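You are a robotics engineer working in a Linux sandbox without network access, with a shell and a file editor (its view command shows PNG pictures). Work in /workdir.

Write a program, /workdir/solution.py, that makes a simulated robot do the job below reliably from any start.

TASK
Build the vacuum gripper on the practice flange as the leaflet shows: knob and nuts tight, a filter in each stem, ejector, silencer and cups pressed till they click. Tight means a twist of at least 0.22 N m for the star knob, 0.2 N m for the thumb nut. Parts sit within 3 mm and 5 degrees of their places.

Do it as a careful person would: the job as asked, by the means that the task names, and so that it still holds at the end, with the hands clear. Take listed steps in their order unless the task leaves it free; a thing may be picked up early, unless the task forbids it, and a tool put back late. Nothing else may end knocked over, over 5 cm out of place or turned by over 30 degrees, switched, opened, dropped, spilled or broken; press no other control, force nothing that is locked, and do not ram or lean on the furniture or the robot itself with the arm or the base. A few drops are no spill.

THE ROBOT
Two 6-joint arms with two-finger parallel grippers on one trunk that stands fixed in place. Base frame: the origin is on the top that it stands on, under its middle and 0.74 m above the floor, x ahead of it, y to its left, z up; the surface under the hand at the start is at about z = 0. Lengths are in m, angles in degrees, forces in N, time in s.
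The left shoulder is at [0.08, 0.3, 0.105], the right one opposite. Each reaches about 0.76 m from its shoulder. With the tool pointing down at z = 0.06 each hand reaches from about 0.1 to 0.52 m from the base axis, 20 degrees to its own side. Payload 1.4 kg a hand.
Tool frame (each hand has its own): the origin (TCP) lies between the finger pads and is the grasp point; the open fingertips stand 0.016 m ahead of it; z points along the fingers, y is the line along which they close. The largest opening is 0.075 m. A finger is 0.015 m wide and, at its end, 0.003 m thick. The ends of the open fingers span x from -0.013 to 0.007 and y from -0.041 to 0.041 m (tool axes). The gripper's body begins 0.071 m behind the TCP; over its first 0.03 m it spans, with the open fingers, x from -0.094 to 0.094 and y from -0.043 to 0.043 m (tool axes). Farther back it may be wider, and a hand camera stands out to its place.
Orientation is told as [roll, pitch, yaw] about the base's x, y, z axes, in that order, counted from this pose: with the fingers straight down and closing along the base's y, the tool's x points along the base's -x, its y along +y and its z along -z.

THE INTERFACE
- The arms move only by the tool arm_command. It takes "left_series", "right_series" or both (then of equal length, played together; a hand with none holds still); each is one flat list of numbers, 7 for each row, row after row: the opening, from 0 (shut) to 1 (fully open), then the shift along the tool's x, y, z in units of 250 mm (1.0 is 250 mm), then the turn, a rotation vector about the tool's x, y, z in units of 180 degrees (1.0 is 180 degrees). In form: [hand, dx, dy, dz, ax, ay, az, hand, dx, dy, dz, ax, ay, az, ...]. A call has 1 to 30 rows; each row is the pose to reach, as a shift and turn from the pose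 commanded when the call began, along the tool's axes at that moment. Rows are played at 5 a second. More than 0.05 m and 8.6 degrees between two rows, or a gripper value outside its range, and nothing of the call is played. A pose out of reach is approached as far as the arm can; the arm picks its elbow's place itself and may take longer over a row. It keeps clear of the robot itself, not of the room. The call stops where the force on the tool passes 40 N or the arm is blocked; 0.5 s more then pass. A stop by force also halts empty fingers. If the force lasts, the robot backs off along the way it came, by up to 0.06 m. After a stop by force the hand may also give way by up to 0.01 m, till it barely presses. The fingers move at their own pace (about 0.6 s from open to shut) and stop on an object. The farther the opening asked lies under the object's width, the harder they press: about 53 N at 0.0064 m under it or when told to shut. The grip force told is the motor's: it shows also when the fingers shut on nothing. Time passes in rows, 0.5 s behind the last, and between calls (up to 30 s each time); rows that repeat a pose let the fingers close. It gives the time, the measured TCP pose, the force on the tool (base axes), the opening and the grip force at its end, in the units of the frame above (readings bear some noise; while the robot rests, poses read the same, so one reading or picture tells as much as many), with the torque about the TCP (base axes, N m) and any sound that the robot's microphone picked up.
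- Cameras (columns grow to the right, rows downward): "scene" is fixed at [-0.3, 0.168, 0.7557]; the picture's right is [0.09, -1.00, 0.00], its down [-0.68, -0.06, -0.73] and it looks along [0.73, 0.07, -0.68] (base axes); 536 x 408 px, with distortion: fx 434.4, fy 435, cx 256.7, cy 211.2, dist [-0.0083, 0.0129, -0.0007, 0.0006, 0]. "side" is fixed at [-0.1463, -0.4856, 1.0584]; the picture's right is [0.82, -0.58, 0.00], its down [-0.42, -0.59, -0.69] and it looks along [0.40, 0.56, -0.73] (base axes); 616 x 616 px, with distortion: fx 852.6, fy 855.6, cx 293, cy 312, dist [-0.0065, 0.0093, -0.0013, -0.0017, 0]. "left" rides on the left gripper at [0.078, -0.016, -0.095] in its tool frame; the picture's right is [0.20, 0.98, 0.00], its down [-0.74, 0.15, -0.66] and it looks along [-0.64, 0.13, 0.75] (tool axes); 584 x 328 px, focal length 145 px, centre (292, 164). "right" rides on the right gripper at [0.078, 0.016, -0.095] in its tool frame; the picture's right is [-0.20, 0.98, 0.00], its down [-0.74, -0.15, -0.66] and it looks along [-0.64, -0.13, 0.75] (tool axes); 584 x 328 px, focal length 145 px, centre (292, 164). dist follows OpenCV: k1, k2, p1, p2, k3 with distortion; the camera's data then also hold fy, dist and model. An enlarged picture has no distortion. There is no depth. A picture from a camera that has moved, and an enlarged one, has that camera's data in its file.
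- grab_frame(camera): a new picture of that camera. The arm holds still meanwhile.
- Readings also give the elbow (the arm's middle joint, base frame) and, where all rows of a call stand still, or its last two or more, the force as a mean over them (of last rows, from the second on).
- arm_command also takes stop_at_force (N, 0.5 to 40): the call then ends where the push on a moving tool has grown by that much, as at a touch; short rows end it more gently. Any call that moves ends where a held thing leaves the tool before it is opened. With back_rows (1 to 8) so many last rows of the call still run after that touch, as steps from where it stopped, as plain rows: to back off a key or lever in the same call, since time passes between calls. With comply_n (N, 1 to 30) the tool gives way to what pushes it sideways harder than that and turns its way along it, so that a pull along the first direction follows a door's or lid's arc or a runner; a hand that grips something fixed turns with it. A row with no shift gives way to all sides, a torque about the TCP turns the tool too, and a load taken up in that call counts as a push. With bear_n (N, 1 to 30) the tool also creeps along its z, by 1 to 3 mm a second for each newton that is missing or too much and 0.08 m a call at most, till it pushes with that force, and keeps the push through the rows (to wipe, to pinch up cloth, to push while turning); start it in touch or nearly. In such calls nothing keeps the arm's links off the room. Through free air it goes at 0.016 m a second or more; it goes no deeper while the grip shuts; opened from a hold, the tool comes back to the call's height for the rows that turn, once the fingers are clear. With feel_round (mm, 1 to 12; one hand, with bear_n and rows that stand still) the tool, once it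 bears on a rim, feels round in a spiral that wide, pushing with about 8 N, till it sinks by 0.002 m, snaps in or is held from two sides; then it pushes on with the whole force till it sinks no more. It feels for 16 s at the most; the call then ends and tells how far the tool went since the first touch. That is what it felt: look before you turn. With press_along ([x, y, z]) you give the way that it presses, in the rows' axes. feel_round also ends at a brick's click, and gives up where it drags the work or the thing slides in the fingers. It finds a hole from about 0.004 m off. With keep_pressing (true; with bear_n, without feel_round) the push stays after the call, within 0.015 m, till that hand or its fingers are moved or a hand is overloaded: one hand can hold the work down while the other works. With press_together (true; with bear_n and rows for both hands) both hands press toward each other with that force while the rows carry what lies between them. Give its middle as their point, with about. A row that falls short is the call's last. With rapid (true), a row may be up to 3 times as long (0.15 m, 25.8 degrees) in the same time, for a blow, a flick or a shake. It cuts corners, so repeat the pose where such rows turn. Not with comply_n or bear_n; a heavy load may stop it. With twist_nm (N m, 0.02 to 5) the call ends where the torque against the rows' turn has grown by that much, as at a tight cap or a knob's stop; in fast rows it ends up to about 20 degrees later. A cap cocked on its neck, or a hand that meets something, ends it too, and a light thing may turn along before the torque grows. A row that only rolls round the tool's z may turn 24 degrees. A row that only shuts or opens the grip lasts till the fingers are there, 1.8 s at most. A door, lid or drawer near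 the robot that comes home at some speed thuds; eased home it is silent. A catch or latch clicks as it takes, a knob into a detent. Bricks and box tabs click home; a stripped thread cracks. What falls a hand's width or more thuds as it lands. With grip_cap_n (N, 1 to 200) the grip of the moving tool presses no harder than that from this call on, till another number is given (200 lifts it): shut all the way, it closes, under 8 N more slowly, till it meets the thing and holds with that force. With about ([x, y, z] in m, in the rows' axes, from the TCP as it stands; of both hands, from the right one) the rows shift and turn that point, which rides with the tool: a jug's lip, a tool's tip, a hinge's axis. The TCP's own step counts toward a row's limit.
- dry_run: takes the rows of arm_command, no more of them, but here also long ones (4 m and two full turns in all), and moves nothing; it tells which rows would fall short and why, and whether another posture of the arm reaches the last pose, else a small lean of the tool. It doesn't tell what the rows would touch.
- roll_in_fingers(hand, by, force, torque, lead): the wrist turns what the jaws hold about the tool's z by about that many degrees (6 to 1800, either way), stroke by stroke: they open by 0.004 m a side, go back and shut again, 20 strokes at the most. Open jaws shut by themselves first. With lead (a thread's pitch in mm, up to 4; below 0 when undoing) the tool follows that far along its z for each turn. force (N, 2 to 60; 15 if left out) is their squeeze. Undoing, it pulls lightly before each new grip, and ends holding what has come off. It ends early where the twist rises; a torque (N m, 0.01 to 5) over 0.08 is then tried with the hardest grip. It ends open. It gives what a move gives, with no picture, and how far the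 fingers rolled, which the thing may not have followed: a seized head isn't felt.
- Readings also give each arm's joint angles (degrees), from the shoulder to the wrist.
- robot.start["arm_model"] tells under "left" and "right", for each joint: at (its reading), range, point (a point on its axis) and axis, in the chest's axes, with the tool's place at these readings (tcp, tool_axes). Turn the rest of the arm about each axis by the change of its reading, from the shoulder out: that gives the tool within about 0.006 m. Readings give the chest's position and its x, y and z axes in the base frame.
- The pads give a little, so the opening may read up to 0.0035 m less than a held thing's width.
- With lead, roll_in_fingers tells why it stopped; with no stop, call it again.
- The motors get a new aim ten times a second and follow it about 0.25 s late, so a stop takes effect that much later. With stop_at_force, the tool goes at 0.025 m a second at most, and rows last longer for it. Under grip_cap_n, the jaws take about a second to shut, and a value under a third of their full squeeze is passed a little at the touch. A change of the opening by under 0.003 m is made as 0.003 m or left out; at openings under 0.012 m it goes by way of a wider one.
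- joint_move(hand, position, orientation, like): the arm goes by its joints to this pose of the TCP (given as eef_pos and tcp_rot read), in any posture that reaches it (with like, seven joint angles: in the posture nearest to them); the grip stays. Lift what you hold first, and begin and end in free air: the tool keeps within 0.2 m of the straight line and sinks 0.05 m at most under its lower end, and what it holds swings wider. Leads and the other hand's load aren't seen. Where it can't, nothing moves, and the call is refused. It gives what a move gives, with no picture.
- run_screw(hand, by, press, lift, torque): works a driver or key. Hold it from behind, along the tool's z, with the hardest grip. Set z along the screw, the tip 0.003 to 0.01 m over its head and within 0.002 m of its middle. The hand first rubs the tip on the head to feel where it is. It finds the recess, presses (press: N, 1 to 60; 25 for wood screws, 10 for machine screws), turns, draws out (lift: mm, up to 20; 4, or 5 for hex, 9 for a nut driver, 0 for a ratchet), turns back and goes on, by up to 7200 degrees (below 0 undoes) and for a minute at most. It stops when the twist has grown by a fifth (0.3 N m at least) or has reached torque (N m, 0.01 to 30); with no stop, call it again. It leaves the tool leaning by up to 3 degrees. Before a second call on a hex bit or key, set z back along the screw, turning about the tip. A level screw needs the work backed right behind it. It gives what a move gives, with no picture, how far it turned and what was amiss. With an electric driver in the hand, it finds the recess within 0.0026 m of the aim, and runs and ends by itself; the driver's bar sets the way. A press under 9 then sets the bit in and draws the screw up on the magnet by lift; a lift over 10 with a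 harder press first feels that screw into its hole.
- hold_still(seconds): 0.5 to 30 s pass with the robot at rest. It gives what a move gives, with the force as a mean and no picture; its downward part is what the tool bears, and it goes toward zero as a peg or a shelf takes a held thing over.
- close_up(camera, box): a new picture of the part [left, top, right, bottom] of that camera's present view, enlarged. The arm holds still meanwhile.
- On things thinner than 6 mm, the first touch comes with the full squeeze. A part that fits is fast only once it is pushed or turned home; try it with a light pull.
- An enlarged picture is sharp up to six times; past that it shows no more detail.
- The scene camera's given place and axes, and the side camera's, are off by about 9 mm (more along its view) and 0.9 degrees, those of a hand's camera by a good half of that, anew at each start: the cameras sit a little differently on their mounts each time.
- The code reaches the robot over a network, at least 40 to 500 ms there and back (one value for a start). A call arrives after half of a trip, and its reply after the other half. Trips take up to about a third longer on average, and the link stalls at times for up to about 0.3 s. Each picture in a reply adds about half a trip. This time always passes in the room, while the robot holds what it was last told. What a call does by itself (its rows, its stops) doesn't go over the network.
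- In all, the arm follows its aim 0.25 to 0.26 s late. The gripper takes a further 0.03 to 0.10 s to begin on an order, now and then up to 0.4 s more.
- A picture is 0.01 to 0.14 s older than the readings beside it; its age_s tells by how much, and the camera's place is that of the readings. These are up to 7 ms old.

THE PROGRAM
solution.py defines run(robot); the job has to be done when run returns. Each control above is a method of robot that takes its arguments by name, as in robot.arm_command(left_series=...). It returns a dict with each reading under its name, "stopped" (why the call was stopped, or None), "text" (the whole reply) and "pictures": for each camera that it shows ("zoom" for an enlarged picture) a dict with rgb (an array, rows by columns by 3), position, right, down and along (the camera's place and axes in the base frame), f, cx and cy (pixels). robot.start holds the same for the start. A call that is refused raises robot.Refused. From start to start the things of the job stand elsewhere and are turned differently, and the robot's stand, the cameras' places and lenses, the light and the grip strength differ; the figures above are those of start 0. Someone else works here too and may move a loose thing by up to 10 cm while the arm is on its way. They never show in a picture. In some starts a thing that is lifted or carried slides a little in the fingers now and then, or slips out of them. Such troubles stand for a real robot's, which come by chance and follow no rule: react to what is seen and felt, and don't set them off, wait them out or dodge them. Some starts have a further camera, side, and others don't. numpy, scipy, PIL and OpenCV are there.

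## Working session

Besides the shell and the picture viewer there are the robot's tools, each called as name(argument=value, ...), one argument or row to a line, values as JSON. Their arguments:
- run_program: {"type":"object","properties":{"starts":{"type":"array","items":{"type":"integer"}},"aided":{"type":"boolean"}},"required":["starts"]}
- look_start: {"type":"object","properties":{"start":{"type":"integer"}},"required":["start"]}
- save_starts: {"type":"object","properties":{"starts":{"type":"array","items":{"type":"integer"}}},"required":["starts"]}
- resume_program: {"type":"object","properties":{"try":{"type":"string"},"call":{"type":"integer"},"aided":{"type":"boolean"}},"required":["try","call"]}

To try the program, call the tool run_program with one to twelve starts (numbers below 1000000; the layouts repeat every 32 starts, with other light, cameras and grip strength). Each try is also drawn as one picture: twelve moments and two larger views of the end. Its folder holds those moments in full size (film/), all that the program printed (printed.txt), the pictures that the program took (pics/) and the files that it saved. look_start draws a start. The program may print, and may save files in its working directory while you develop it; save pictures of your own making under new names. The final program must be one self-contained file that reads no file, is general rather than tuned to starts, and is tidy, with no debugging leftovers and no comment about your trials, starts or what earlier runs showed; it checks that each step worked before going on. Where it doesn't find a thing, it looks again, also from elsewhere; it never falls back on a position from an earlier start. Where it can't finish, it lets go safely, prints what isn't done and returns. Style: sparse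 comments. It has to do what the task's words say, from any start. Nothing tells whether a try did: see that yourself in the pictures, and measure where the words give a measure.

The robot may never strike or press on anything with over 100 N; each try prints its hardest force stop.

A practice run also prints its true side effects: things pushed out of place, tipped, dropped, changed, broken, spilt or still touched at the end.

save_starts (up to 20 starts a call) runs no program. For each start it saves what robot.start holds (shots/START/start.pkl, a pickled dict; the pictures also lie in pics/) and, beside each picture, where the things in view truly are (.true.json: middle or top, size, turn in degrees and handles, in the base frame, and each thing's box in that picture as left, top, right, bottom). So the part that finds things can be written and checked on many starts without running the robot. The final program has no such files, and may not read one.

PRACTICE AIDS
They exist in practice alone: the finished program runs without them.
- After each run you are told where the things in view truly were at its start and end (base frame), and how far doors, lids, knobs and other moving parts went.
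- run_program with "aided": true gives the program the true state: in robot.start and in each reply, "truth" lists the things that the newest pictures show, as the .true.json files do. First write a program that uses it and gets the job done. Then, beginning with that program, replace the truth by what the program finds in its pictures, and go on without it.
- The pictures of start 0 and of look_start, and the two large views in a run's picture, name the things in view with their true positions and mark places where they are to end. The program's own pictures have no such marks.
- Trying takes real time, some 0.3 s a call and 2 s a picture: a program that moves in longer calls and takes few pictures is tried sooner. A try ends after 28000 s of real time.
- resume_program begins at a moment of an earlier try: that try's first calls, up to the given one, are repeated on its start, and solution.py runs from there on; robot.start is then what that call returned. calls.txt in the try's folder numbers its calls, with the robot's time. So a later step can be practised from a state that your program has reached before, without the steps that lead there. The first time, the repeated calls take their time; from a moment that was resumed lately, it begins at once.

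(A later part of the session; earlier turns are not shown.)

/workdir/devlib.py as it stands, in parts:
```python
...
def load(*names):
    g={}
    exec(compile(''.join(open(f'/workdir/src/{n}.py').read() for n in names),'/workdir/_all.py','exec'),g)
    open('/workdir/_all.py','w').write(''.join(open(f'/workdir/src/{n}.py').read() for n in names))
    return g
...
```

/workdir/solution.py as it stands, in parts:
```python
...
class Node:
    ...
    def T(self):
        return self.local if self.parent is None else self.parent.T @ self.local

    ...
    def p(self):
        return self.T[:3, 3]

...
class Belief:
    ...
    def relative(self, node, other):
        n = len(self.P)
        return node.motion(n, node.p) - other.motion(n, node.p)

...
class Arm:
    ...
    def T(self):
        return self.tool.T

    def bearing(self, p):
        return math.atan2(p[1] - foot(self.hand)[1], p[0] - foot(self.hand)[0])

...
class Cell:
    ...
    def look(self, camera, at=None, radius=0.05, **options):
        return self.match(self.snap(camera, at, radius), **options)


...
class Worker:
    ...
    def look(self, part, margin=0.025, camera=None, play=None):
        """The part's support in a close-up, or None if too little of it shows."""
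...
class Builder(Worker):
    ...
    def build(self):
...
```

```bash
cd /workdir; cat replay.py | head -40; cat > t.py <<'E'
import pickle, numpy as np, sys
L=pickle.load(open('runs/039_start35/log.pkl','rb'))
for n,name,a,r in L:
    if n in (444,450,451,452): print(n,name,a, r.get('truth'))
E
python3 t.py; sed -n '/^\[43[0-9] /,/^\[458 /p' runs/039_start35/notes.txt | cut -c1-200
```

```text
"""Replays a run offline and dumps each fit's picture and bodies."""
import sys, os, pickle, cv2, numpy as np, types
run=sys.argv[1]; d=f'/workdir/runs/{run}'
LOG=pickle.load(open(d+'/log.pkl','rb'))
class Fake:
    Refused=RuntimeError
    def __init__(s):
        s.k=0; n=int(run.split('start')[1]); s.start=pickle.load(open(f'/workdir/shots/{n%32}/start.pkl','rb'))
    def __getattr__(s,name):
        def call(**a):
            n,nm,aa,r=LOG[s.k]; s.k+=1
            assert nm==name,(n,nm,name)
            return dict(r,pictures={c:dict(p,rgb=cv2.imdecode(p['rgb'],1)) for c,p in r['pictures'].items()})
        return call
os.makedirs('/tmp/rp/'+run,exist_ok=True); os.chdir('/tmp/rp/'+run)
m=types.ModuleType('solution'); sys.modules['solution']=m; g=m.__dict__
exec(compile(open(d+'/solution.py').read(),'s','exec'),g)
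out=[]
def draw(fit,name=''):
    v=fit.view
    out.append(dict(run=run,n=g['SPY'].n,cam=v.camera.name,png=cv2.imencode('.png',v.rgb)[1],f=v.f,c=v.c,T=v.T,white=v.white,
        bodies=[(b.kind,b.T,float(s),int(c)) for b,s,c in zip(fit.bodies,fit.support,fit.count)],others=[(b.kind,b.T) for b in fit.scene[len(fit.bodies):]]))
g['draw']=draw; g['checkpoint']=lambda *a:None
g['run'](Fake())
os.makedirs('/workdir/dumps',exist_ok=True); pickle.dump(out,open(f'/workdir/dumps/{run}.pkl','wb')); print(run,len(out))
444 close_up {'camera': 'left', 'box': [227, 123, 349, 192]} [{'name': 'gripper frame', 'centre': [0.285, 0.153, 0.062], 'size': [0.208, 0.136, 0.04], 'yaw': -90.0, 'tilt': 0, 'foot_top_z': [0.042, 0.082]}, {'name': 'cup stem', 'centre': [0.336, 0.066, 0.073], 'size': [0.028, 0.028, 0.05], 'yaw': -92.0, 'tilt': 0, 'foot_top_z': [0.048, 0.098]}, {'name': 'filter', 'centre': [0.351, -0.008, 0.016], 'size': [0.012, 0.012, 0.024], 'yaw': -94.0, 'tilt': 0, 'foot_top_z': [0.004, 0.028]}, {'name': 'cup stem', 'centre': [0.236, 0.066, 0.073], 'size': [0.028, 0.028, 0.05], 'yaw': -101.0, 'tilt': 0, 'foot_top_z': [0.048, 0.098]}, {'name': 'filter', 'centre': [0.347, -0.056, 0.016], 'size': [0.012, 0.012, 0.024], 'yaw': -94.0, 'tilt': 0, 'foot_top_z': [0.004, 0.028]}, {'name': 'cup stem', 'centre': [0.336, 0.24, 0.073], 'size': [0.028, 0.028, 0.05], 'yaw': -57.0, 'tilt': 0, 'foot_top_z': [0.048, 0.098]}, {'name': 'filter', 'centre': [0.345, -0.104, 0.016], 'size': [0.012, 0.012, 0.024], 'yaw': -95.0, 'tilt': 0, 'foot_top_z': [0.004, 0.028]}, {'name': 'cup stem', 'centre': [0.236, 0.24, 0.073], 'size': [0.028, 0.028, 0.05], 'yaw': -34.0, 'tilt': 0, 'foot_top_z': [0.048, 0.098]}, {'name': 'filter', 'centre': [0.342, -0.152, 0.016], 'size': [0.012, 0.012, 0.024], 'yaw': -95.0, 'tilt':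 0, 'foot_top_z': [0.004, 0.028]}, {'name': 'keeper plate', 'centre': [0.286, 0.066, 0.066], 'size': [0.034, 0.136, 0.008], 'yaw': -90.0, 'tilt': 0, 'foot_top_z': [0.062, 0.07]}, {'name': 'keeper plate', 'centre': [0.286, 0.239, 0.066], 'size': [0.034, 0.136, 0.008], 'yaw': -90.0, 'tilt': 0, 'foot_top_z': [0.062, 0.07]}, {'name': 'star knob', 'centre': [0.285, 0.152, 0.066], 'size': [0.036, 0.036, 0.016], 'yaw': 21.0, 'tilt': 0, 'foot_top_z': [0.058, 0.074]}, {'name': 'suction cup', 'centre': [0.202, -0.012, 0.018], 'size': [0.041, 0.041, 0.035], 'yaw': -90.0, 'tilt': 0, 'foot_top_z': [0.0, 0.035]}, {'name': 'suction cup', 'centre': [0.261, -0.099, 0.018], 'size': [0.041, 0.041, 0.035], 'yaw': -90.0, 'tilt': 0, 'foot_top_z': [0.0, 0.035]}, {'name': 'suction cup', 'centre': [0.191, -0.161, 0.018], 'size': [0.041, 0.041, 0.035], 'yaw': -71.0, 'tilt': 0, 'foot_top_z': [0.0, 0.035]}, {'name': 'suction cup', 'centre': [0.173, -0.231, 0.018], 'size': [0.041, 0.041, 0.035], 'yaw': -100.0, 'tilt': 0, 'foot_top_z': [0.0, 0.035]}]
450 close_up {'camera': 'left', 'box': [227, 123, 349, 192]} [{'name': 'gripper frame', 'centre': [0.285, 0.153, 0.062], 'size': [0.208, 0.136, 0.04], 'yaw': -90.0, 'tilt': 0, 'foot_top_z': [0.042, 0.082]}, {'name': 'cup stem', 'centre': [0.336, 0.066, 0.073], 'size': [0.028, 0.028, 0.05], 'yaw': -92.0, 'tilt': 0, 'foot_top_z': [0.048, 0.098]}, {'name': 'filter', 'centre': [0.351, -0.008, 0.016], 'size': [0.012, 0.012, 0.024], 'yaw': -94.0, 'tilt': 0, 'foot_top_z': [0.004, 0.028]}, {'name': 'cup stem', 'centre': [0.236, 0.066, 0.073], 'size': [0.028, 0.028, 0.05], 'yaw': -101.0, 'tilt': 0, 'foot_top_z': [0.048, 0.098]}, {'name': 'filter', 'centre': [0.347, -0.056, 0.016], 'size': [0.012, 0.012, 0.024], 'yaw': -94.0, 'tilt': 0, 'foot_top_z': [0.004, 0.028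]}, {'name': 'cup stem', 'centre': [0.336, 0.24, 0.073], 'size': [0.028, 0.028, 0.05], 'yaw': -57.0, 'tilt': 0, 'foot_top_z': [0.048, 0.098]}, {'name': 'filter', 'centre': [0.345, -0.104, 0.016], 'size': [0.012, 0.012, 0.024], 'yaw': -95.0, 'tilt': 0, 'foot_top_z': [0.004, 0.028]}, {'name': 'cup stem', 'centre': [0.236, 0.24, 0.073], 'size': [0.028, 0.028, 0.05], 'yaw': -34.0, 'tilt': 0, 'foot_top_z': [0.048, 0.098]}, {'name': 'filter', 'centre': [0.342, -0.152, 0.016], 'size': [0.012, 0.012, 0.024], 'yaw': -95.0, 'tilt': 0, 'foot_top_z': [0.004, 0.028]}, {'name': 'keeper plate', 'centre': [0.286, 0.066, 0.066], 'size': [0.034, 0.136, 0.008], 'yaw': -90.0, 'tilt': 0, 'foot_top_z': [0.062, 0.07]}, {'name': 'keeper plate', 'centre': [0.286, 0.239, 0.066], 'size': [0.034, 0.136, 0.008], 'yaw': -90.0, 'tilt': 0, 'foot_top_z': [0.062, 0.07]}, {'name': 'star knob', 'centre': [0.285, 0.152, 0.066], 'size': [0.036, 0.036, 0.016], 'yaw': 21.0, 'tilt': 0, 'foot_top_z': [0.058, 0.074]}, {'name': 'suction cup', 'centre': [0.202, -0.012, 0.018], 'size': [0.041, 0.041, 0.035], 'yaw': -90.0, 'tilt': 0, 'foot_top_z': [0.0, 0.035]}, {'name': 'suction cup', 'centre': [0.261, -0.099, 0.018], 'size': [0.041, 0.041, 0.035], 'yaw': -90.0, 'tilt': 0, 'foot_top_z': [0.0, 0.035]}, {'name': 'suction cup', 'centre': [0.191, -0.161, 0.018], 'size': [0.041, 0.041, 0.035], 'yaw': -71.0, 'tilt': 0, 'foot_top_z': [0.0, 0.035]}, {'name': 'suction cup', 'centre': [0.173, -0.231, 0.018], 'size': [0.041, 0.041, 0.035], 'yaw': -100.0, 'tilt': 0, 'foot_top_z': [0.0, 0.035]}]
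451 close_up {'camera': 'side', 'box': [242, 221, 345, 324]} [{'name': 'gripper frame', 'centre': [0.285, 0.153, 0.062], 'size': [0.208, 0.136, 0.04], 'yaw': -90.0, 'tilt': 0, 'foot_top_z': [0.042, 0.082]}, {'name': 'cup stem', 'centre': [0.336, 0.066, 0.073], 'size': [0.028, 0.028, 0.05], 'yaw': -92.0, 'tilt': 0, 'foot_top_z': [0.048, 0.098]}, {'name': 'filter', 'centre': [0.351, -0.008, 0.016], 'size': [0.012, 0.012, 0.024], 'yaw': -94.0, 'tilt': 0, 'foot_top_z': [0.004, 0.028]}, {'name': 'cup stem', 'centre': [0.236, 0.066, 0.073], 'size': [0.028, 0.028, 0.05], 'yaw': -101.0, 'tilt': 0, 'foot_top_z': [0.048, 0.098]}, {'name': 'filter', 'centre': [0.347, -0.056, 0.016], 'size': [0.012, 0.012, 0.024], 'yaw': -94.0, 'tilt': 0, 'foot_top_z': [0.004, 0.028]}, {'name': 'cup stem', 'centre': [0.336, 0.24, 0.073], 'size': [0.028, 0.028, 0.05], 'yaw': -57.0, 'tilt': 0, 'foot_top_z': [0.048, 0.098]}, {'name': 'filter', 'centre': [0.345, -0.104, 0.016], 'size': [0.012, 0.012, 0.024], 'yaw': -95.0, 'tilt': 0, 'foot_top_z': [0.004, 0.028]}, {'name': 'cup stem', 'centre': [0.236, 0.24, 0.073], 'size': [0.028, 0.028, 0.05], 'yaw': -34.0, 'tilt': 0, 'foot_top_z': [0.048, 0.098]}, {'name': 'filter', 'centre': [0.342, -0.152, 0.016], 'size': [0.012, 0.012, 0.024], 'yaw': -95.0, 'tilt': 0, 'foot_top_z': [0.004, 0.028]}, {'name': 'keeper plate', 'centre': [0.286, 0.066, 0.066], 'size': [0.034, 0.136, 0.008], 'yaw': -90.0, 'tilt': 0, 'foot_top_z': [0.062, 0.07]}, {'name': 'keeper plate', 'centre': [0.286, 0.239, 0.066], 'size': [0.034, 0.136, 0.008], 'yaw': -90.0, 'tilt': 0, 'foot_top_z': [0.062, 0.07]}, {'name': 'star knob', 'centre': [0.285, 0.152, 0.066], 'size': [0.036, 0.036, 0.016], 'yaw': 21.0, 'tilt': 0, 'foot_top_z': [0.058, 0.074]}, {'name': 'suction cup', 'centre': [0.202, -0.012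, 0.018], 'size': [0.041, 0.041, 0.035], 'yaw': -90.0, 'tilt': 0, 'foot_top_z': [0.0, 0.035]}, {'name': 'suction cup', 'centre': [0.261, -0.099, 0.018], 'size': [0.041, 0.041, 0.035], 'yaw': -90.0, 'tilt': 0, 'foot_top_z': [0.0, 0.035]}, {'name': 'suction cup', 'centre': [0.191, -0.161, 0.018], 'size': [0.041, 0.041, 0.035], 'yaw': -71.0, 'tilt': 0, 'foot_top_z': [0.0, 0.035]}, {'name': 'suction cup', 'centre': [0.173, -0.231, 0.018], 'size': [0.041, 0.041, 0.035], 'yaw': -100.0, 'tilt': 0, 'foot_top_z': [0.0, 0.035]}]
452 close_up {'camera': 'scene', 'box': [204, 113, 293, 181]} [{'name': 'gripper frame', 'centre': [0.285, 0.153, 0.062], 'size': [0.208, 0.136, 0.04], 'yaw': -90.0, 'tilt': 0, 'foot_top_z': [0.042, 0.082]}, {'name': 'cup stem', 'centre': [0.336, 0.066, 0.073], 'size': [0.028, 0.028, 0.05], 'yaw': -92.0, 'tilt': 0, 'foot_top_z': [0.048, 0.098]}, {'name': 'filter', 'centre': [0.351, -0.008, 0.016], 'size': [0.012, 0.012, 0.024], 'yaw': -94.0, 'tilt': 0, 'foot_top_z': [0.004, 0.028]}, {'name': 'cup stem', 'centre': [0.236, 0.066, 0.073], 'size': [0.028, 0.028, 0.05], 'yaw': -101.0, 'tilt': 0, 'foot_top_z': [0.048, 0.098]}, {'name': 'filter', 'centre': [0.347, -0.056, 0.016], 'size': [0.012, 0.012, 0.024], 'yaw': -94.0, 'tilt': 0, 'foot_top_z': [0.004, 0.028]}, {'name': 'cup stem', 'centre': [0.336, 0.24, 0.073], 'size': [0.028, 0.028, 0.05], 'yaw': -57.0, 'tilt': 0, 'foot_top_z': [0.048, 0.098]}, {'name': 'filter', 'centre': [0.345, -0.104, 0.016], 'size': [0.012, 0.012, 0.024], 'yaw': -95.0, 'tilt': 0, 'foot_top_z': [0.004, 0.028]}, {'name': 'cup stem', 'centre': [0.236, 0.24, 0.073], 'size': [0.028, 0.028, 0.05], 'yaw': -34.0, 'tilt': 0, 'foot_top_z': [0.048, 0.098]}, {'name': 'filter', 'centre': [0.342, -0.152, 0.016], 'size': [0.012, 0.012, 0.024], 'yaw':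 -95.0, 'tilt': 0, 'foot_top_z': [0.004, 0.028]}, {'name': 'keeper plate', 'centre': [0.286, 0.066, 0.066], 'size': [0.034, 0.136, 0.008], 'yaw': -90.0, 'tilt': 0, 'foot_top_z': [0.062, 0.07]}, {'name': 'keeper plate', 'centre': [0.286, 0.239, 0.066], 'size': [0.034, 0.136, 0.008], 'yaw': -90.0, 'tilt': 0, 'foot_top_z': [0.062, 0.07]}, {'name': 'star knob', 'centre': [0.285, 0.152, 0.066], 'size': [0.036, 0.036, 0.016], 'yaw': 21.0, 'tilt': 0, 'foot_top_z': [0.058, 0.074]}, {'name': 'suction cup', 'centre': [0.202, -0.012, 0.018], 'size': [0.041, 0.041, 0.035], 'yaw': -90.0, 'tilt': 0, 'foot_top_z': [0.0, 0.035]}, {'name': 'suction cup', 'centre': [0.261, -0.099, 0.018], 'size': [0.041, 0.041, 0.035], 'yaw': -90.0, 'tilt': 0, 'foot_top_z': [0.0, 0.035]}, {'name': 'suction cup', 'centre': [0.191, -0.161, 0.018], 'size': [0.041, 0.041, 0.035], 'yaw': -71.0, 'tilt': 0, 'foot_top_z': [0.0, 0.035]}, {'name': 'suction cup', 'centre': [0.173, -0.231, 0.018], 'size': [0.041, 0.041, 0.035], 'yaw': -100.0, 'tilt': 0, 'foot_top_z': [0.0, 0.035]}]
[430 780]    look left cup97/121 nut99/136 x2 1 
[433 785]    look left nut81/138 x2 5 
[435 789] take nut [-0.32  1.24 -0.96] [-0.2  1.1  0. ]
[436 790] took nut 0.0248 [ 3.   0.  21.8] [-170.    -1.5   98.7]
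[439 794]    look left nut88/103 x2 2 
[439 794] lifted [ 1.5  0.1 21.7] [-170.    -1.7   98.6] [ 0.4  0.2 -1.1]
[439 794] route [(0, 12), (12, 7)] cost 27 worst 0.19
[441 801]    look left flan100/65 fram99/178 stem96/99 stem63/99 keep68/174 nut96/99 x2 3 
[444 805]    look left stem98/55 stem72/101 keep74/109 nut89/99 x2 4 
[446 811]   at [ 0.6 -1.2 16.7] [   0.1   -0.  -103.5] [-0.7  0.1 -1.1]
[447 814]   at [ 0.6  0.9 11.6] [   0.1    0.7 -103.5] [-0.1 -0.3 10.3]
[450 818]    look left stem95/88 stem63/76 keep80/103 nut89/99 x2 3 
[451 818]    look side flan93/131 fram99/305 stem66/50 keep84/113 knob85/105 nut85/76 x2 3 
[452 818]    look scene fram98/153 stem74/75 stem87/98 keep90/153 knob88/71 nut88/80 x2 5 
[453 822]   at [-0.1  0.3 16.7] [  -0.1   -0.  -103.5] [ 0.4 -0.3 -0.2]
[454 824]   at [-0.1  0.8 12.1] [  -0.1    1.  -103.7] [-0.5  0.6  8.6]
[456 825]    look left fram100/14 stem92/84 stem65/81 keep76/96 nut89/101 x2 3 
[457 828]   at [-0.8  0.1 17.6] [   0.1    0.1 -103.7] [ 1.5 -0.9 -0.2]
[458 831]   at [-1.   0.7 11.9] [  -0.     1.1 -103.6] [-0.8  0.3  9.7]
```

```bash
cd /workdir; rm -f v/*.png; python3 mont.py v/a.png 2 1.0 runs/039_start35/fits/0444_0.jpg runs/039_start35/fits/0450_0.jpg runs/039_start35/fits/0451_0.jpg runs/039_start35/fits/0452_0.jpg; cat mont.py
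```

```text
import sys, cv2, numpy as np
def mont(files, out, cols=2, scale=1.0, label=True):
    ims=[cv2.imread(f) if isinstance(f,str) else f for f in files]
    ims=[cv2.resize(i,None,fx=scale,fy=scale,interpolation=cv2.INTER_CUBIC if scale>1 else cv2.INTER_AREA) for i in ims]
    h=max(i.shape[0] for i in ims); w=max(i.shape[1] for i in ims)
    rows=(len(ims)+cols-1)//cols
    M=np.zeros((rows*h,cols*w,3),np.uint8)
    for k,i in enumerate(ims):
        r,c=divmod(k,cols)
        M[r*h:r*h+i.shape[0],c*w:c*w+i.shape[1]]=i
        if label and isinstance(files[k],str):
            cv2.putText(M,files[k].replace('/pics/','/')[-26:],(c*w+3,r*h+12),cv2.FONT_HERSHEY_SIMPLEX,0.4,(0,0,255),1)
    cv2.imwrite(out,M)
if __name__=='__main__':
    mont(sys.argv[4:],sys.argv[1],int(sys.argv[2]),float(sys.argv[3]))
```

View /workdir/v/a.png

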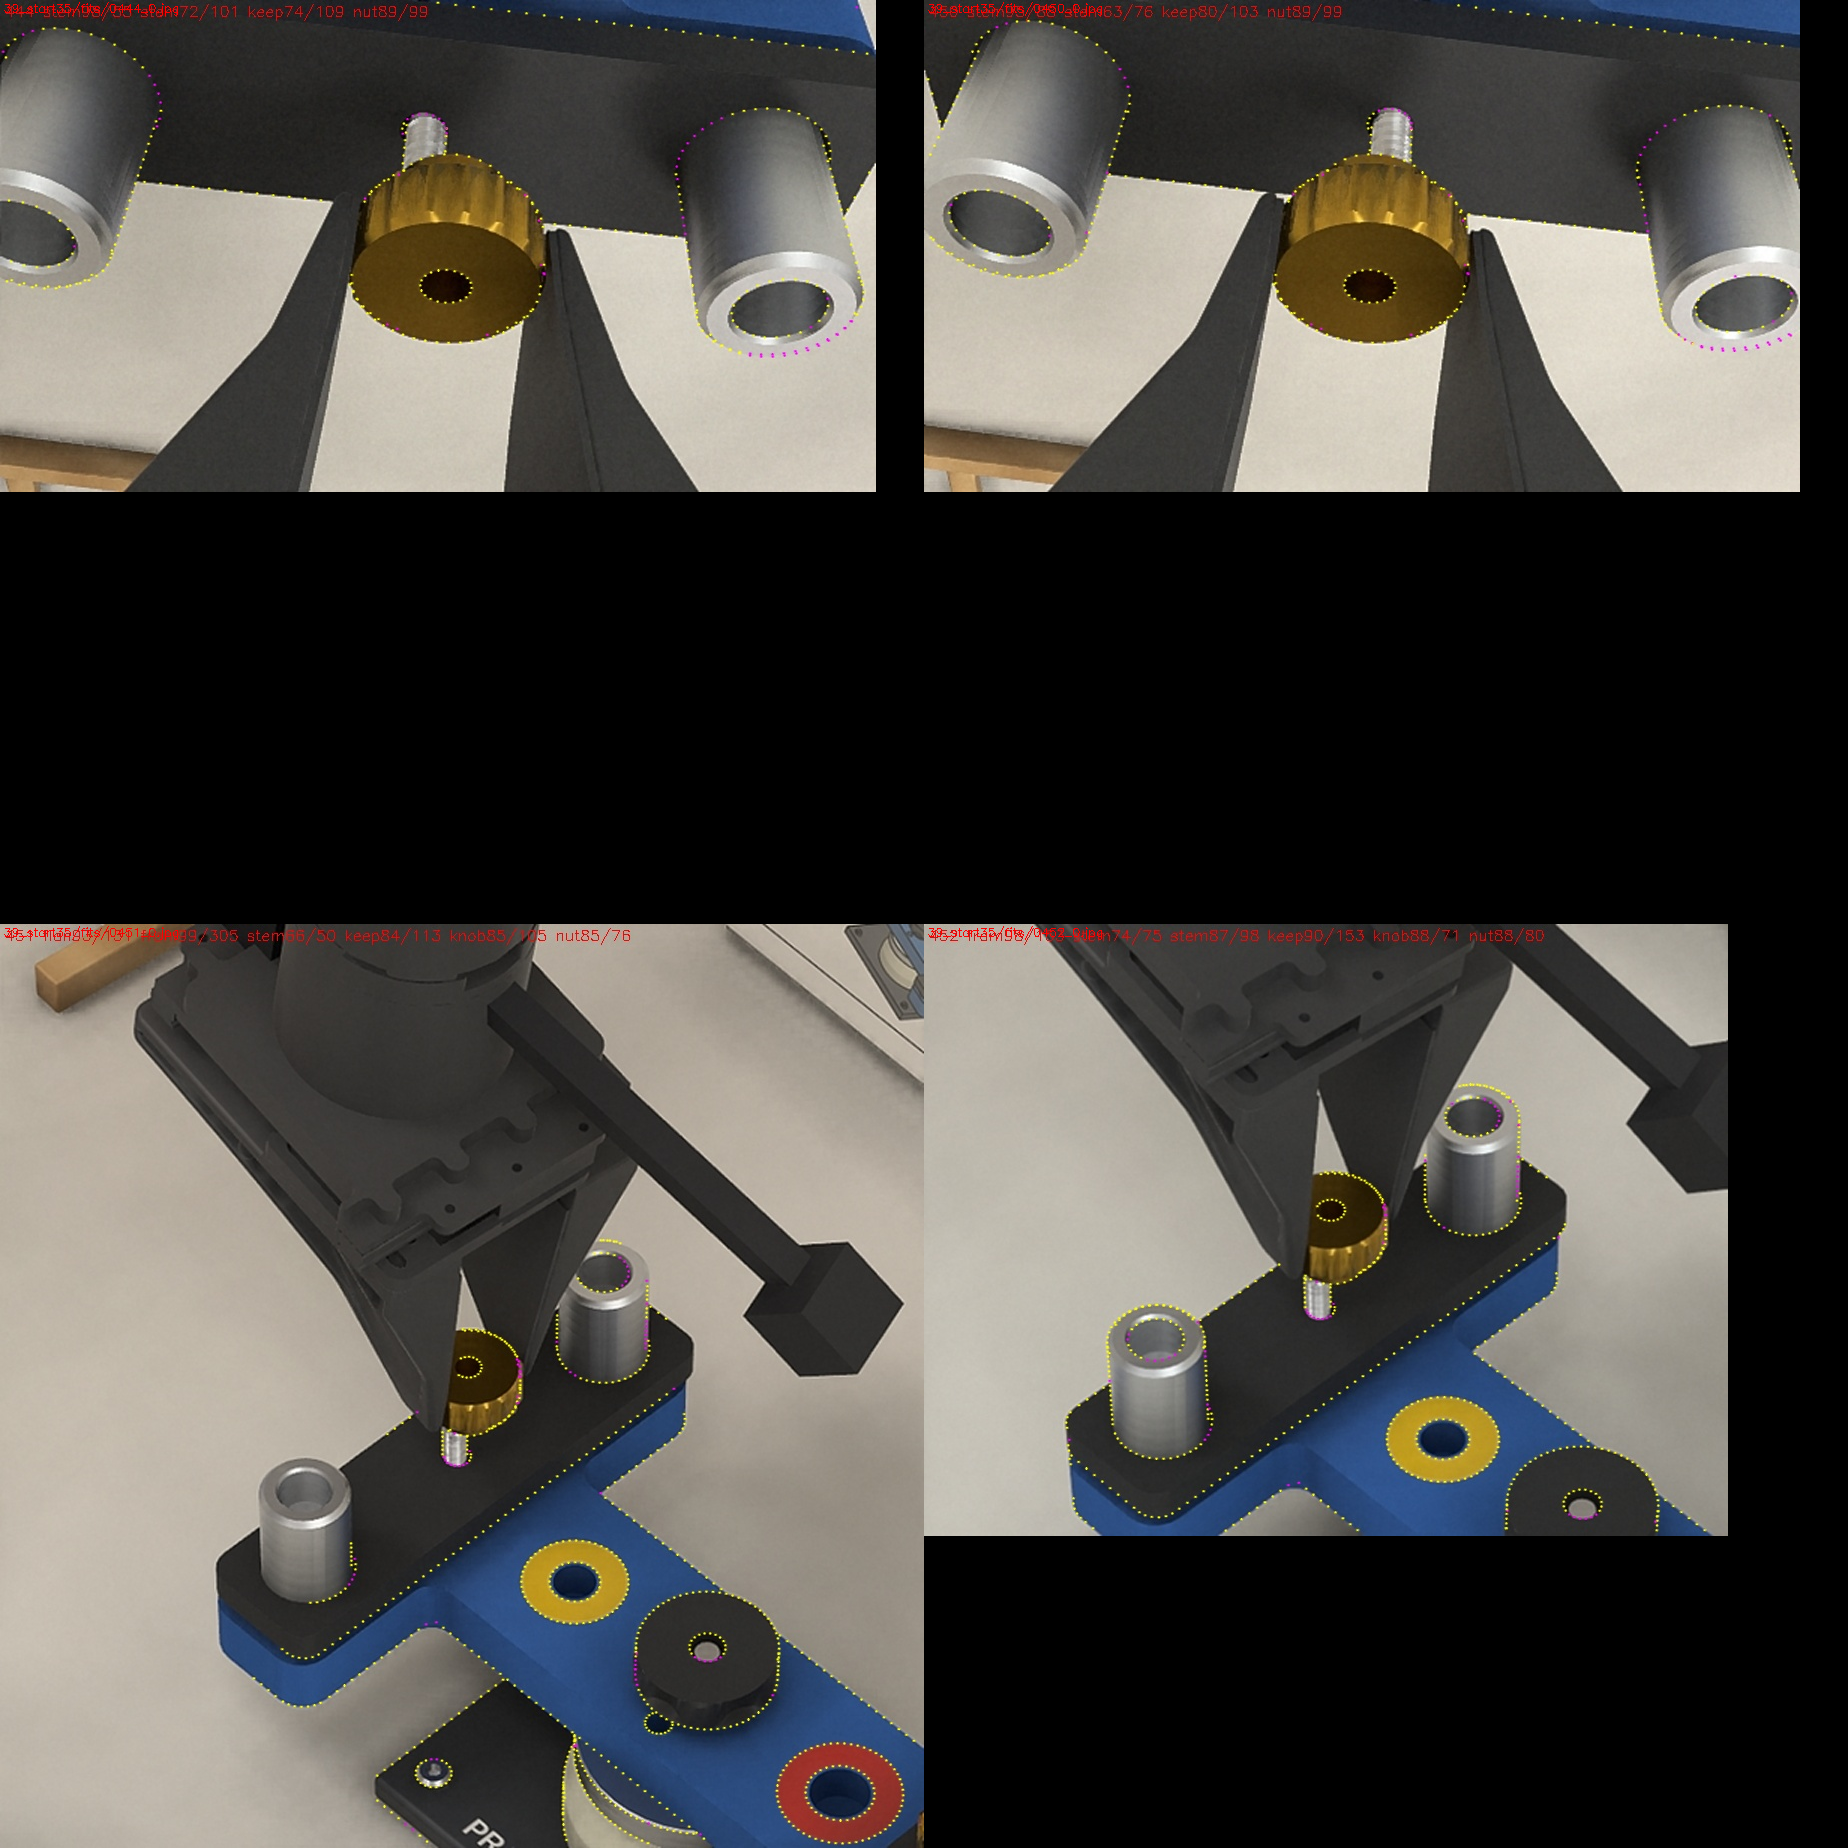

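```bash
cd /workdir; for s in 32 36 42; do echo == $s; grep  "=====\|  at \|TROUBLE" runs/039_start$s/notes.txt | awk '/=====/{k=$4} k=="nut"||k=="knob"||k=="frame"{print}' | cut -c1-130; done
```

```text
== 32
[23 10] ===== frame 0 real 55 cpu 6
[58 85]   at [ 0.1 -0.8 -0.3] [-0.1 -0.1  0. ] [-0.5 -0.1  6.6]
[96 149]   at [-0.9  0.  -0.1] [ 0.1  0.1 -0.1] [-1.3  0.   6.1]
[112 174]   at [-1.6  0.4 -2.2] [-0.1  0.5 14.4] [-1.1  0.   6.7]
[136 219]   at [ 1.5 -1.8 32. ] [-0.5 -0.6 -0.1] [ 0.3 -0.2 -3. ]
[137 221]   at [ 0.3 -0.  18.4] [-0.1  0.1  0.1] [ 1.   0.7 -2.7]
[138 224]   at [-1.2 -0.1  0.9] [0.3 0.3 0.3] [ 0.4 -0.5  3. ]
[142 228] ===== knob 1 real 336 cpu 22
[160 263]   at [-0.4  0.5 20.5] [  -0.3    0.1 -163. ] [-0.4 -0.3 -0.4]
[161 266]   at [-1.1 -0.   6.8] [  -0.1   -0.2 -163. ] [-0.2 -0.3  3.2]
[162 267]   at [-1.   0.1  6.8] [  -0.1   -0.2 -163. ] [0.2 0.7 4. ]
[397 740] ===== nut 8 real 986 cpu 43
[415 779]   at [ 1.1  0.3 18.4] [ -0.1  -0.1 -81. ] [ 0.2 -0.4  0. ]
[416 781]   at [ 0.5 -0.7 11.6] [ -0.4   0.5 -81.1] [ 1.6 -1.1  3.9]
[422 791]   at [ 0.1 -0.3 17.8] [ -0.    0.1 -80.9] [-0.7 -0.7 -1.6]
[423 793]   at [-1.5  0.4  5.9] [ -0.5   0.3 -81.3] [ 1.3 -0.9  4.7]
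[424 794]   at [-1.8  0.1  5.4] [ -0.4   0.4 -81.2] [ 1.  -0.4  4.3]
[502 981] ===== nut 9 real 1339 cpu 49
[521 1019]   at [ 0.5 -0.4 18.2] [   0.     0.2 -151. ] [ 0.7 -0.2 -0.2]
[522 1022]   at [ 0.4  0.2 10.6] [  -0.8    0.2 -151.2] [-1.   0.5  6.3]
[529 1035]   at [ 0.2  0.1 17.7] [  -0.    -0.1 -151. ] [ 0.6  0.2 -0.4]
[530 1037]   at [-1.7 -0.   5.7] [  -0.4   -0.1 -150.8] [ 1.4 -0.2  4.8]
[531 1039]   at [-0.5  0.5  5.3] [  -0.7   -0.2 -151.1] [0.6 0.4 4.1]
== 36
[22 8] ===== frame 0 real 43 cpu 4
[34 29]   at [-1.  -8.6  3.2] [-2.2  0.1 -0.1] [-0.4  0.8  3. ]
[77 88]   at [-0.2  0.3  0.7] [ 0.2 -0.  -0. ] [-0.2  0.5  4.2]
[93 110]   at [-0.2  0.3 -1.3] [0.3 0.1 5.8] [ 0.2 -1.1  4.6]
[115 142]   at [ 2.2 -1.3 31.7] [-0.2 -0.5  0. ] [ 0.  -0.1 -2.3]
[116 144]   at [-0.6 -0.8 21.5] [-0.4 -0.1 -0.1] [-0.5  0.7 -2.3]
[117 146]   at [0.5 0.6 0.6] [ 0.   0.3 -0.2] [-1.6  0.8  1. ]
[121 150] ===== knob 1 real 275 cpu 23
[139 178]   at [ 0.6 -0.1 19. ] [   0.1    0.2 -171. ] [-0.9 -0.4 -0.8]
[140 180]   at [-0.  -0.4  7.1] [  -0.    -0.2 -171. ] [-0.1 -0.2  2.8]
[141 181]   at [ 0.1 -0.3  7.1] [  -0.1   -0.3 -171. ] [ 0.5 -0.7  4.5]
[374 574] ===== nut 8 real 812 cpu 41
[391 600]   at [ 0.5 -0.6 14.8] [   0.1    0.1 -134.7] [-0.2  0.5 -0.9]
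[392 602]   at [-0.4 -0.8  5.7] [  -0.     0.  -134.7] [ 0.8 -0.5  1.3]
[393 603]   at [-0.9 -1.7  5.3] [  -0.3    0.  -134.7] [-0.2 -0.8  3.8]
[490 785] ===== nut 9 real 1130 cpu 46
[507 813]   at [-0.5 -0.3 18. ] [   0.1    0.2 -147.1] [ 0.3 -0.1 -0.3]
[508 815]   at [ 0.3 -0.6  5.7] [  -0.2    0.2 -147.4] [1.1 0.3 4.1]
[509 816]   at [ 0.3 -0.5  5.5] [  -0.2    0.1 -147.4] [0.8 0.  5.4]
== 42
[21 8] ===== frame 0 real 49 cpu 4
[53 62]   at [-0.9  0.3 -0. ] [0.2 0.1 0. ] [-0.8 -0.4  6. ]
[87 114]   at [ 0.1 -3.8 -0.3] [-1.   0.  -0.2] [-1.6 -0.1  7.5]
[109 145]   at [ 0.8 -2.3 33.1] [-0.5 -0.5 -0.1] [-0.7 -0.1 -2.3]
[110 147]   at [ 0.1 -0.4 30.2] [ 0.2  0.1 -0.2] [-0.1  0.2  4. ]
[116 154]   at [ 0.3  0.1 35.4] [-0.1 -0.   0. ] [-0.2 -0.7 -2.2]
[117 156]   at [-0.6 -0.4 30.2] [0.5 0.4 0.1] [-0.2 -0.4  4.2]
[122 160]   at [-1.5  0.2 35.6] [-0.1  0.2  0. ] [ 0.5  0.1 -2. ]
[123 163]   at [-1.2 -0.8 30.5] [0.6 0.6 0.1] [-0.4  0.   4.9]
[129 171]   at [ 1.7 -0.5 34.5] [-0.1 -0.1 -0. ] [ 0.5 -0.2 -2.8]
[130 173]   at [ 1.  -0.1 20.8] [0.2 0.1 0. ] [ 0.4 -0.7 -2.1]
[131 175]   at [1.1 0.  0.3] [ 0.5  0.3 -0.1] [0.3 0.6 3. ]
[135 179] ===== knob 1 real 329 cpu 22
[153 211]   at [-0.1  0.2 17.9] [   0.1   -0.2 -112.2] [ 0.2 -0.7  0. ]
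[154 213]   at [-0.9 -0.4 13.4] [  -1.1    0.7 -112.1] [-0.7  0.3  3.3]
[161 224]   at [ 0.2 -0.1 17.6] [  -0.    -0.2 -112.1] [-1.2 -0.3  0.2]
[162 226]   at [-0.3  0.4 13.6] [  -0.7    0.6 -112.2] [ 0.3 -0.1  3.7]
[166 232]   at [-1.4 -0.7 17.6] [   0.1   -0.  -112.3] [1.4 0.5 0.1]
[167 234]   at [-1.8 -0.  13.2] [  -0.6    0.3 -112.4] [ 0.5 -1.3  4.4]
[171 242]   at [ 1.3  0.8 19. ] [  -0.1   -0.1 -112.1] [ 0.6 -0.8 -0.7]
[172 244]   at [ 0.   1.  13.3] [  -0.6    0.3 -112.1] [ 1.2 -0.6  5.3]
[175 248]   at [ 0.7 -1.6 18.8] [   0.     0.  -112.3] [-0.5  0.4  0.2]
[176 250]   at [-0.3 -0.8 13. ] [  -0.7    0.4 -112.3] [ 0.7 -0.3  5.8]
[180 257]   at [-0.8  1.  18.6] [   0.1   -0.1 -112.2] [ 0.2 -0.1  0. ]
[181 259]   at [-1.2  0.8 13.3] [  -0.9    0.4 -112.3] [ 0.  -0.4  3.8]
[184 263]   at [-2.1 -0.9 19. ] [   0.     0.1 -112.3] [-0.8 -0.7  0.5]
[185 265]   at [-2.5 -0.5 13.4] [  -1.     0.7 -112.3] [0.2 0.8 3.8]
[188 269]   at [ 1.6  0.6 18.8] [   0.1   -0.2 -112.1] [-0.6  0.  -0.7]
[189 271]   at [ 1.2  1.8 13.4] [  -1.     0.6 -112.4] [-0.4  1.3  3.9]
[190 272] TROUBLE the knob does not go in
[195 285]   at [ 0.2  0.2 -0.4] [ 0.1 -0.4 -0.2] [0.2 0.8 7. ]
[213 310]   at [-0.4  0.2 18.7] [  -0.1    0.2 -112.5] [-0.1 -0.2 -0.4]
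[214 312]   at [-0.   0.  13.2] [  -0.6    0.4 -112.6] [-0.3  0.   5.6]
[220 320]   at [-0.2 -0.4 19.5] [   0.1    0.1 -112.3] [-1.   0.1 -0.1]
[221 322]   at [-0.2  0.5 13.5] [  -0.6    0.2 -112.6] [0.  0.  6.7]
[224 326]   at [-1.6 -0.4 19.2] [  -0.1   -0.2 -112.5] [-0.1 -1.   0.8]
[225 328]   at [-1.4  0.2 13.5] [  -0.6    0.2 -112.5] [ 0.2 -1.2  6.6]
[230 338]   at [ 1.4  0.5 19.3] [  -0.     0.1 -112.5] [ 0.1  0.5 -0.7]
[231 340]   at [ 0.9  1.8 13.5] [  -0.6    0.2 -112.5] [ 1.  -1.   7.8]
[235 347]   at [ 0.6 -1.3 17.6] [   0.    -0.1 -112.5] [ 0.9 -0.2 -0.5]
[236 349]   at [ 0.2 -0.6 12.9] [  -0.8    0.4 -112.6] [-0.5  0.1  3.4]
[239 354]   at [-0.3  1.3 20.1] [  -0.    -0.1 -112.2] [0.7 0.1 0.4]
[240 356]   at [-1.7  1.2 13.7] [  -1.     0.4 -112.6] [ 0.  -0.1  3.6]
[244 363]   at [-1.3  0.5 19.8] [  -0.1    0.2 -113. ] [ 1.5 -0.7  0.2]
[245 365]   at [-2.7 -1.1 13.7] [  -0.9    0.6 -112.4] [-0.3  0.6  6.2]
[249 372]   at [ 1.8  0.6 19.5] [   0.     0.1 -112.5] [ 0.   0.2 -0.4]
[250 374]   at [1.9 0.4 7. ] [  -0.2    0.  -112.5] [0. 0. 3.]
[251 375]   at [2.  0.6 6.8] [  -0.2    0.1 -112.5] [1.2 0.2 5.5]
[469 753] ===== nut 8 real 1064 cpu 50
[486 781]   at [-0.6 -0.7 14.7] [  -0.1    0.1 -177.8] [-0.1  0.4 -0.7]
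[487 783]   at [-0.8  0.1 11.1] [  -0.2   -0.6 -177.9] [0.6 0.  3.6]
[494 793]   at [ 0.4  0.7 16.8] [   0.1    0.1 -177.8] [ 1.  -0.6 -0.2]
[495 795]   at [ 0.4 -0.4  5.1] [  -0.2   -0.  -177.7] [-0.2  0.   0.5]
[496 796]   at [ 0.6 -0.4  5. ] [  -0.2   -0.3 -177.7] [-0.3 -0.6  2.8]
[593 977] ===== nut 9 real 1387 cpu 55
[611 1007]   at [ 0.3  0.1 17.8] [   0.1   -0.  -139.7] [ 0.5  0.  -1.2]
[612 1010]   at [ 1.  -0.   5.5] [  -0.2    0.3 -139.5] [1.9 0.  3. ]
[613 1011]   at [1.  0.1 5.5] [  -0.2    0.2 -139.7] [ 1.4 -0.3  4.4]
```

```bash
cd /workdir; cat > rp.py <<'E'
"""Replays a run from a checkpoint with its own solution.py; returns the module's globals for hooks."""
import sys, os, pickle, cv2, numpy as np, types, io
class End(BaseException): pass
def load(run):
    d=f'/workdir/runs/{run}'
    LOG={n:(nm,a,r) for n,nm,a,r in pickle.load(open(d+'/log.pkl','rb'))}
    os.makedirs('/tmp/rp/'+run,exist_ok=True); os.chdir('/tmp/rp/'+run)
    m=types.ModuleType('solution'); sys.modules['solution']=m; g=m.__dict__
    exec(compile(open(d+'/solution.py').read(),'s','exec'),g)
    class Fake:
        Refused=RuntimeError; start={}
        def __getattr__(s,name):
            def call(**a):
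                if g['SPY'].n+1 not in LOG: raise End
                nm,aa,r=LOG[g['SPY'].n+1]
                if nm!=name: print('diverged',g['SPY'].n+1,nm,name); raise End
                return dict(r,pictures={c:dict(p,rgb=cv2.imdecode(p['rgb'],1)) for c,p in r['pictures'].items()})
            return call
    g['SPY']=g['Spy'](Fake()); g['NOTES']=open('notes.txt','w'); g['KEEP']=False; g['T0']=0
    cks=sorted(int(f[3:-4]) for f in os.listdir(d) if f.startswith('ck_'))
    return g,LOG,cks
E
cat > t.py <<'E'
from rp import *
run=sys.argv[1]
g,LOG,cks=load(run)
B=g['restore'](run,cks[0]); cur={}
W=g['Worker']; ins=W.insert; look=W.look
def insert(self,part,seat):
    cur['seat']=seat
    try: return ins(self,part,seat)
    finally: cur.clear()
def lk(self,part,margin=0.025,camera=None,play=None):
    seat=cur.get('seat')
    if seat is None or not seat.final: return look(self,part,margin,camera,play)
    R=g['rz'](self.arm.bearing(seat.p)); a=(part.p-seat.p)@R*1e3; l0=part.local[:3,3]*1e3
    r=look(self,part,margin,camera,play)
    b=(part.p-seat.p)@R*1e3
    J=self.cell.belief.relative(part,seat)[:3]; C=R.T@J@self.cell.belief.P@J.T@R
    print(g['SPY'].n,part.kind,(camera or self.arm.camera).name,'was',a.round(1),'now',b.round(1),'change',(b-a).round(1),'sd',np.sqrt(np.diag(C)).round(5)*1e3,'inhand',(part.local[:3,3]*1e3-l0).round(1))
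    return r
W.insert=insert; W.look=lk
try: B.build()
except (End,Exception) as e: print('end',repr(e))
E
(python3 t.py 039_start35 > /tmp/a35.txt &  python3 t.py 039_start42 > /tmp/a42.txt; wait); grep "knob\|nut" /tmp/a35.txt | head -70
```

```text
(no output)
```

```bash
cd /workdir; cat /tmp/a35.txt /tmp/a42.txt | head; cat /tmp/rp/039_start35/notes.txt | head -20; sed -n '/^\[38 /,/^\[44 /p' runs/039_start35/notes.txt
```

```text
end AttributeError("'Seat' object has no attribute 'terms'")
end AttributeError("'Seat' object has no attribute 'terms'")
[38 0] ===== frame 0 real 1798095489 cpu 1
[38 0] chose frame [257.4 377.2   0. ] [  0.   -0.  -98.4] cost 0.73 tilt 6 stroke 0
[38 0] route [(0, 7)] cost 11 worst 0.00
[40 44]    look left flan97/70 fram95/500 keep100/12 keep92/99 x2 15 
[42 46]    look left fram95/444 x2 2 
[43 48] take frame [0.81 0.42 1.07] [-0.1  0.4  1.5]
[44 49] took frame 0.0481 [ 0.1  0.  17. ] [-180.    6. -180.]
[47 52]    look left fram94/372 keep93/59 x2 4 
[47 52] lifted [-1.4  0.1 16.7] [-179.8    5.9 -179.9] [ 0.1  0.8 -3.8]
[47 52] route [(0, 1), (1, 7)] cost 9 worst 0.20
[49 56]    look left flan97/147 fram96/500 knob100/106 nut100/115 x2 3 
[38 35]    look left cup99/208 x2 24 
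[38 35] found cup left [ 179.4 -234.1   -0.1] [ 0. -0. -0.]
[38 35] ===== frame 0 real 80 cpu 8
[38 35] chose frame [257.4 377.2   0. ] [  0.   -0.  -98.4] cost 0.73 tilt 6 stroke 0
[38 35] route [(0, 7)] cost 11 worst 0.00
[40 44]    look left flan97/70 fram95/500 keep100/12 keep92/99 x2 15 
[42 46]    look left fram95/444 x2 2 
[43 48] take frame [0.81 0.42 1.07] [-0.1  0.4  1.5]
[44 49] took frame 0.0481 [ 0.1  0.  17. ] [-180.    6. -180.]
```

```bash
cd /workdir; sed -i "s/J=self.cell.belief.relative(part,seat)\[:3\]/J=self.cell.belief.relative(part,seat.parent)[:3]/" t.py; (python3 t.py 039_start35 > /tmp/a35.txt &  python3 t.py 039_start42 > /tmp/a42.txt; wait); grep "knob\|nut\|end\|div" /tmp/a35.txt | head -60;  grep "fram\|knob\|nut\|end\|div" /tmp/a42.txt | head -60
```

```text
75 knob left was [-0.4 -1.6 41.7] now [ 0.6 -2.3 41. ] change [ 1.  -0.7 -0.7] sd [0.29 0.61 0.55] inhand [-0.  0. -0.]
77 knob left was [-0.   0.  21.8] now [ 1.2 -0.1 21.1] change [ 1.2 -0.2 -0.7] sd [0.2  0.49 0.39] inhand [-0. -0.  0.]
83 knob left was [-0.2  0.4 20. ] now [ 1.5  1.  19.5] change [ 1.7  0.6 -0.5] sd [0.19 0.43 0.35] inhand [-0. -0.  0.]
84 knob side was [ 1.5  1.  19.5] now [ 1.5  0.9 19.6] change [ 0.  -0.   0.1] sd [0.14 0.32 0.29] inhand [ 0. -0. -0.]
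85 knob scene was [ 1.5  0.9 19.6] now [ 1.5  0.9 19.6] change [-0.  0. -0.] sd [0.12 0.28 0.27] inhand [-0.  0.  0.]
90 knob left was [ 0.4  0.1 20.1] now [ 1.9 -0.4 19.6] change [ 1.6 -0.5 -0.5] sd [0.16 0.34 0.3 ] inhand [-0. -0.  0.]
95 knob left was [ 0.5 -0.1 20.5] now [ 2.3 -0.4 20.1] change [ 1.8 -0.3 -0.4] sd [0.16 0.33 0.3 ] inhand [-0. -0.  0.]
100 knob left was [-0.  -0.6 19.8] now [ 1.5 -0.9 19.4] change [ 1.5 -0.3 -0.3] sd [0.16 0.32 0.29] inhand [-0.  0.  0.]
diverged 247 close_up arm_command
end End()
102 frame left was [ 0.9 -1.3 46.6] now [ 1.3 -1.5 47. ] change [ 0.4 -0.1  0.5] sd [0.64 0.64 0.67] inhand [ 0.  0. -0.]
105 frame left was [-1.9 -0.8 30.3] now [-1.3 -0.2 30.3] change [0.6 0.6 0. ] sd [0.51 0.45 0.56] inhand [ 0. -0. -0.]
106 frame side was [-1.3 -0.2 30.3] now [-1.1 -0.2 29.9] change [ 0.2 -0.  -0.4] sd [0.38 0.38 0.45] inhand [-0.  0.  0.]
107 frame scene was [-1.1 -0.2 29.9] now [-1.3 -0.4 30.2] change [-0.2 -0.2  0.3] sd [0.32 0.31 0.39] inhand [ 0. -0. -0.]
113 frame left was [-0.8  0.4 35.8] now [-0.5  1.3 36. ] change [0.3 0.9 0.2] sd [0.44 0.4  0.49] inhand [-0.  0.  0.]
114 frame side was [-0.5  1.3 36. ] now [-0.5  1.2 35.8] change [ 0.  -0.1 -0.2] sd [0.34 0.34 0.41] inhand [ 0. -0. -0.]
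115 frame scene was [-0.5  1.2 35.8] now [-0.5  1.2 35.8] change [-0. -0.  0.] sd [0.3  0.29 0.37] inhand [ 0.  0. -0.]
120 frame left was [ 0.3  0.4 35.5] now [ 1.2  1.1 35.6] change [0.9 0.7 0.1] sd [0.46 0.42 0.46] inhand [-0. -0. -0.]
121 frame side was [ 1.2  1.1 35.6] now [ 1.1  1.  35.6] change [-0.  -0.  -0.1] sd [0.32 0.33 0.39] inhand [-0.  0.  0.]
122 frame scene was [ 1.1  1.  35.6] now [ 1.1  1.1 35.6] change [ 0.  0. -0.] sd [0.28 0.27 0.36] inhand [ 0.  0. -0.]
126 frame left was [ 0.1 -0.1 35. ] now [ 1.   0.3 35.3] change [0.8 0.4 0.3] sd [0.44 0.41 0.45] inhand [-0.  0. -0.]
127 frame side was [ 1.   0.3 35.3] now [ 0.8  0.  35.1] change [-0.2 -0.3 -0.2] sd [0.3  0.32 0.38] inhand [ 0. -0. -0.]
128 frame scene was [ 0.8  0.  35.1] now [ 0.8  0.  35.1] change [-0. -0.  0.] sd [0.26 0.26 0.34] inhand [ 0.  0. -0.]
149 knob left was [-2.6 -2.  43.2] now [-2.5 -3.  42.8] change [ 0.2 -1.  -0.4] sd [0.24 0.59 0.5 ] inhand [-0.1 -0.   0.1]
152 knob left was [ 0.6  0.4 21.3] now [ 1.4  1.9 21. ] change [ 0.7  1.5 -0.2] sd [0.16 0.47 0.39] inhand [-0.1 -0.1  0.2]
157 knob left was [-0.9 -0.  20. ] now [-0.3  1.8 20.1] change [0.6 1.8 0.1] sd [0.15 0.41 0.35] inhand [-0.  -0.   0.1]
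158 knob side was [-0.3  1.8 20.1] now [-0.3  1.5 20.3] change [-0.  -0.3  0.2] sd [0.14 0.32 0.27] inhand [ 0.1 -0.  -0.2]
159 knob scene was [-0.3  1.5 20.3] now [-0.3  1.4 20.4] change [-0.  -0.1  0.1] sd [0.13 0.25 0.23] inhand [ 0.1 -0.  -0.1]
165 knob left was [ 0.1  0.3 20.4] now [ 0.8  0.6 20.5] change [0.8 0.3 0.1] sd [0.14 0.33 0.3 ] inhand [-0. -0.  0.]
170 knob left was [-0.3 -0.1 21.3] now [ 0.5  1.7 21.6] change [0.9 1.8 0.3] sd [0.13 0.33 0.3 ] inhand [-0. -0.  0.]
174 knob left was [-0.4  0.5 20.3] now [ 0.7  1.4 20.3] change [ 1.1  0.9 -0. ] sd [0.13 0.31 0.29] inhand [ 0. -0.  0.]
179 knob left was [ 0.7 -0.  20.6] now [ 1.7  1.2 20.6] change [1.  1.3 0.1] sd [0.13 0.31 0.29] inhand [-0. -0.  0.]
183 knob left was [-0.2  0.1 20.6] now [ 0.7  2.1 20.9] change [0.8 2.  0.3] sd [0.12 0.3  0.29] inhand [-0.  0.  0.]
187 knob left was [-0.5 -0.6 20.3] now [ 0.1  1.4 20.3] change [0.6 2.  0.1] sd [0.12 0.3  0.28] inhand [-0.  0.  0.]
knob: the knob does not go in
209 knob left was [-1.6 -2.  43.5] now [-0.9 -2.4 43.5] change [ 0.7 -0.4 -0. ] sd [0.22 0.59 0.48] inhand [-0.  -0.   0.1]
211 knob left was [-0.   0.1 21. ] now [ 0.8  1.2 21.2] change [0.8 1.1 0.2] sd [0.15 0.47 0.38] inhand [-0.1 -0.   0.1]
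217 knob left was [-0.3  0.1 19.6] now [ 0.4  2.  19.7] change [0.7 1.9 0.1] sd [0.14 0.42 0.35] inhand [-0. -0.  0.]
218 knob side was [ 0.4  2.  19.7] now [ 0.4  1.8 19.9] change [ 0.  -0.2  0.2] sd [0.14 0.31 0.26] inhand [ 0.1 -0.  -0.1]
219 knob scene was [ 0.4  1.8 19.9] now [ 0.4  1.7 20. ] change [-0.  -0.1  0. ] sd [0.13 0.25 0.23] inhand [ 0. -0. -0.]
224 knob left was [ 0.1  0.  19.1] now [ 0.7  1.5 19.2] change [0.6 1.5 0.1] sd [0.13 0.33 0.29] inhand [-0. -0.  0.]
228 knob left was [-0.1  0.2 19.8] now [ 0.5  2.2 19.9] change [0.6 1.9 0.2] sd [0.13 0.32 0.29] inhand [-0.  0.  0.]
233 knob left was [-0.1 -0.1 21.6] now [ 0.9  0.5 21.5] change [ 1.   0.6 -0.1] sd [0.13 0.32 0.29] inhand [-0.  0.  0.]
238 knob left was [-0.6  0.  22.2] now [ 0.3  2.5 22.5] change [0.9 2.5 0.3] sd [0.13 0.32 0.3 ] inhand [-0. -0.  0.]
242 knob left was [-0.9 -0.3 20.2] now [-0.1  1.2 20. ] change [ 0.8  1.5 -0.2] sd [0.12 0.31 0.28] inhand [-0.  0.  0.]
248 knob left was [-0.1  1.  17.7] now [ 0.6  2.  17.7] change [0.7 1.  0. ] sd [0.12 0.3  0.27] inhand [-0.  0.  0.]
diverged 334 close_up arm_command
end End()
```

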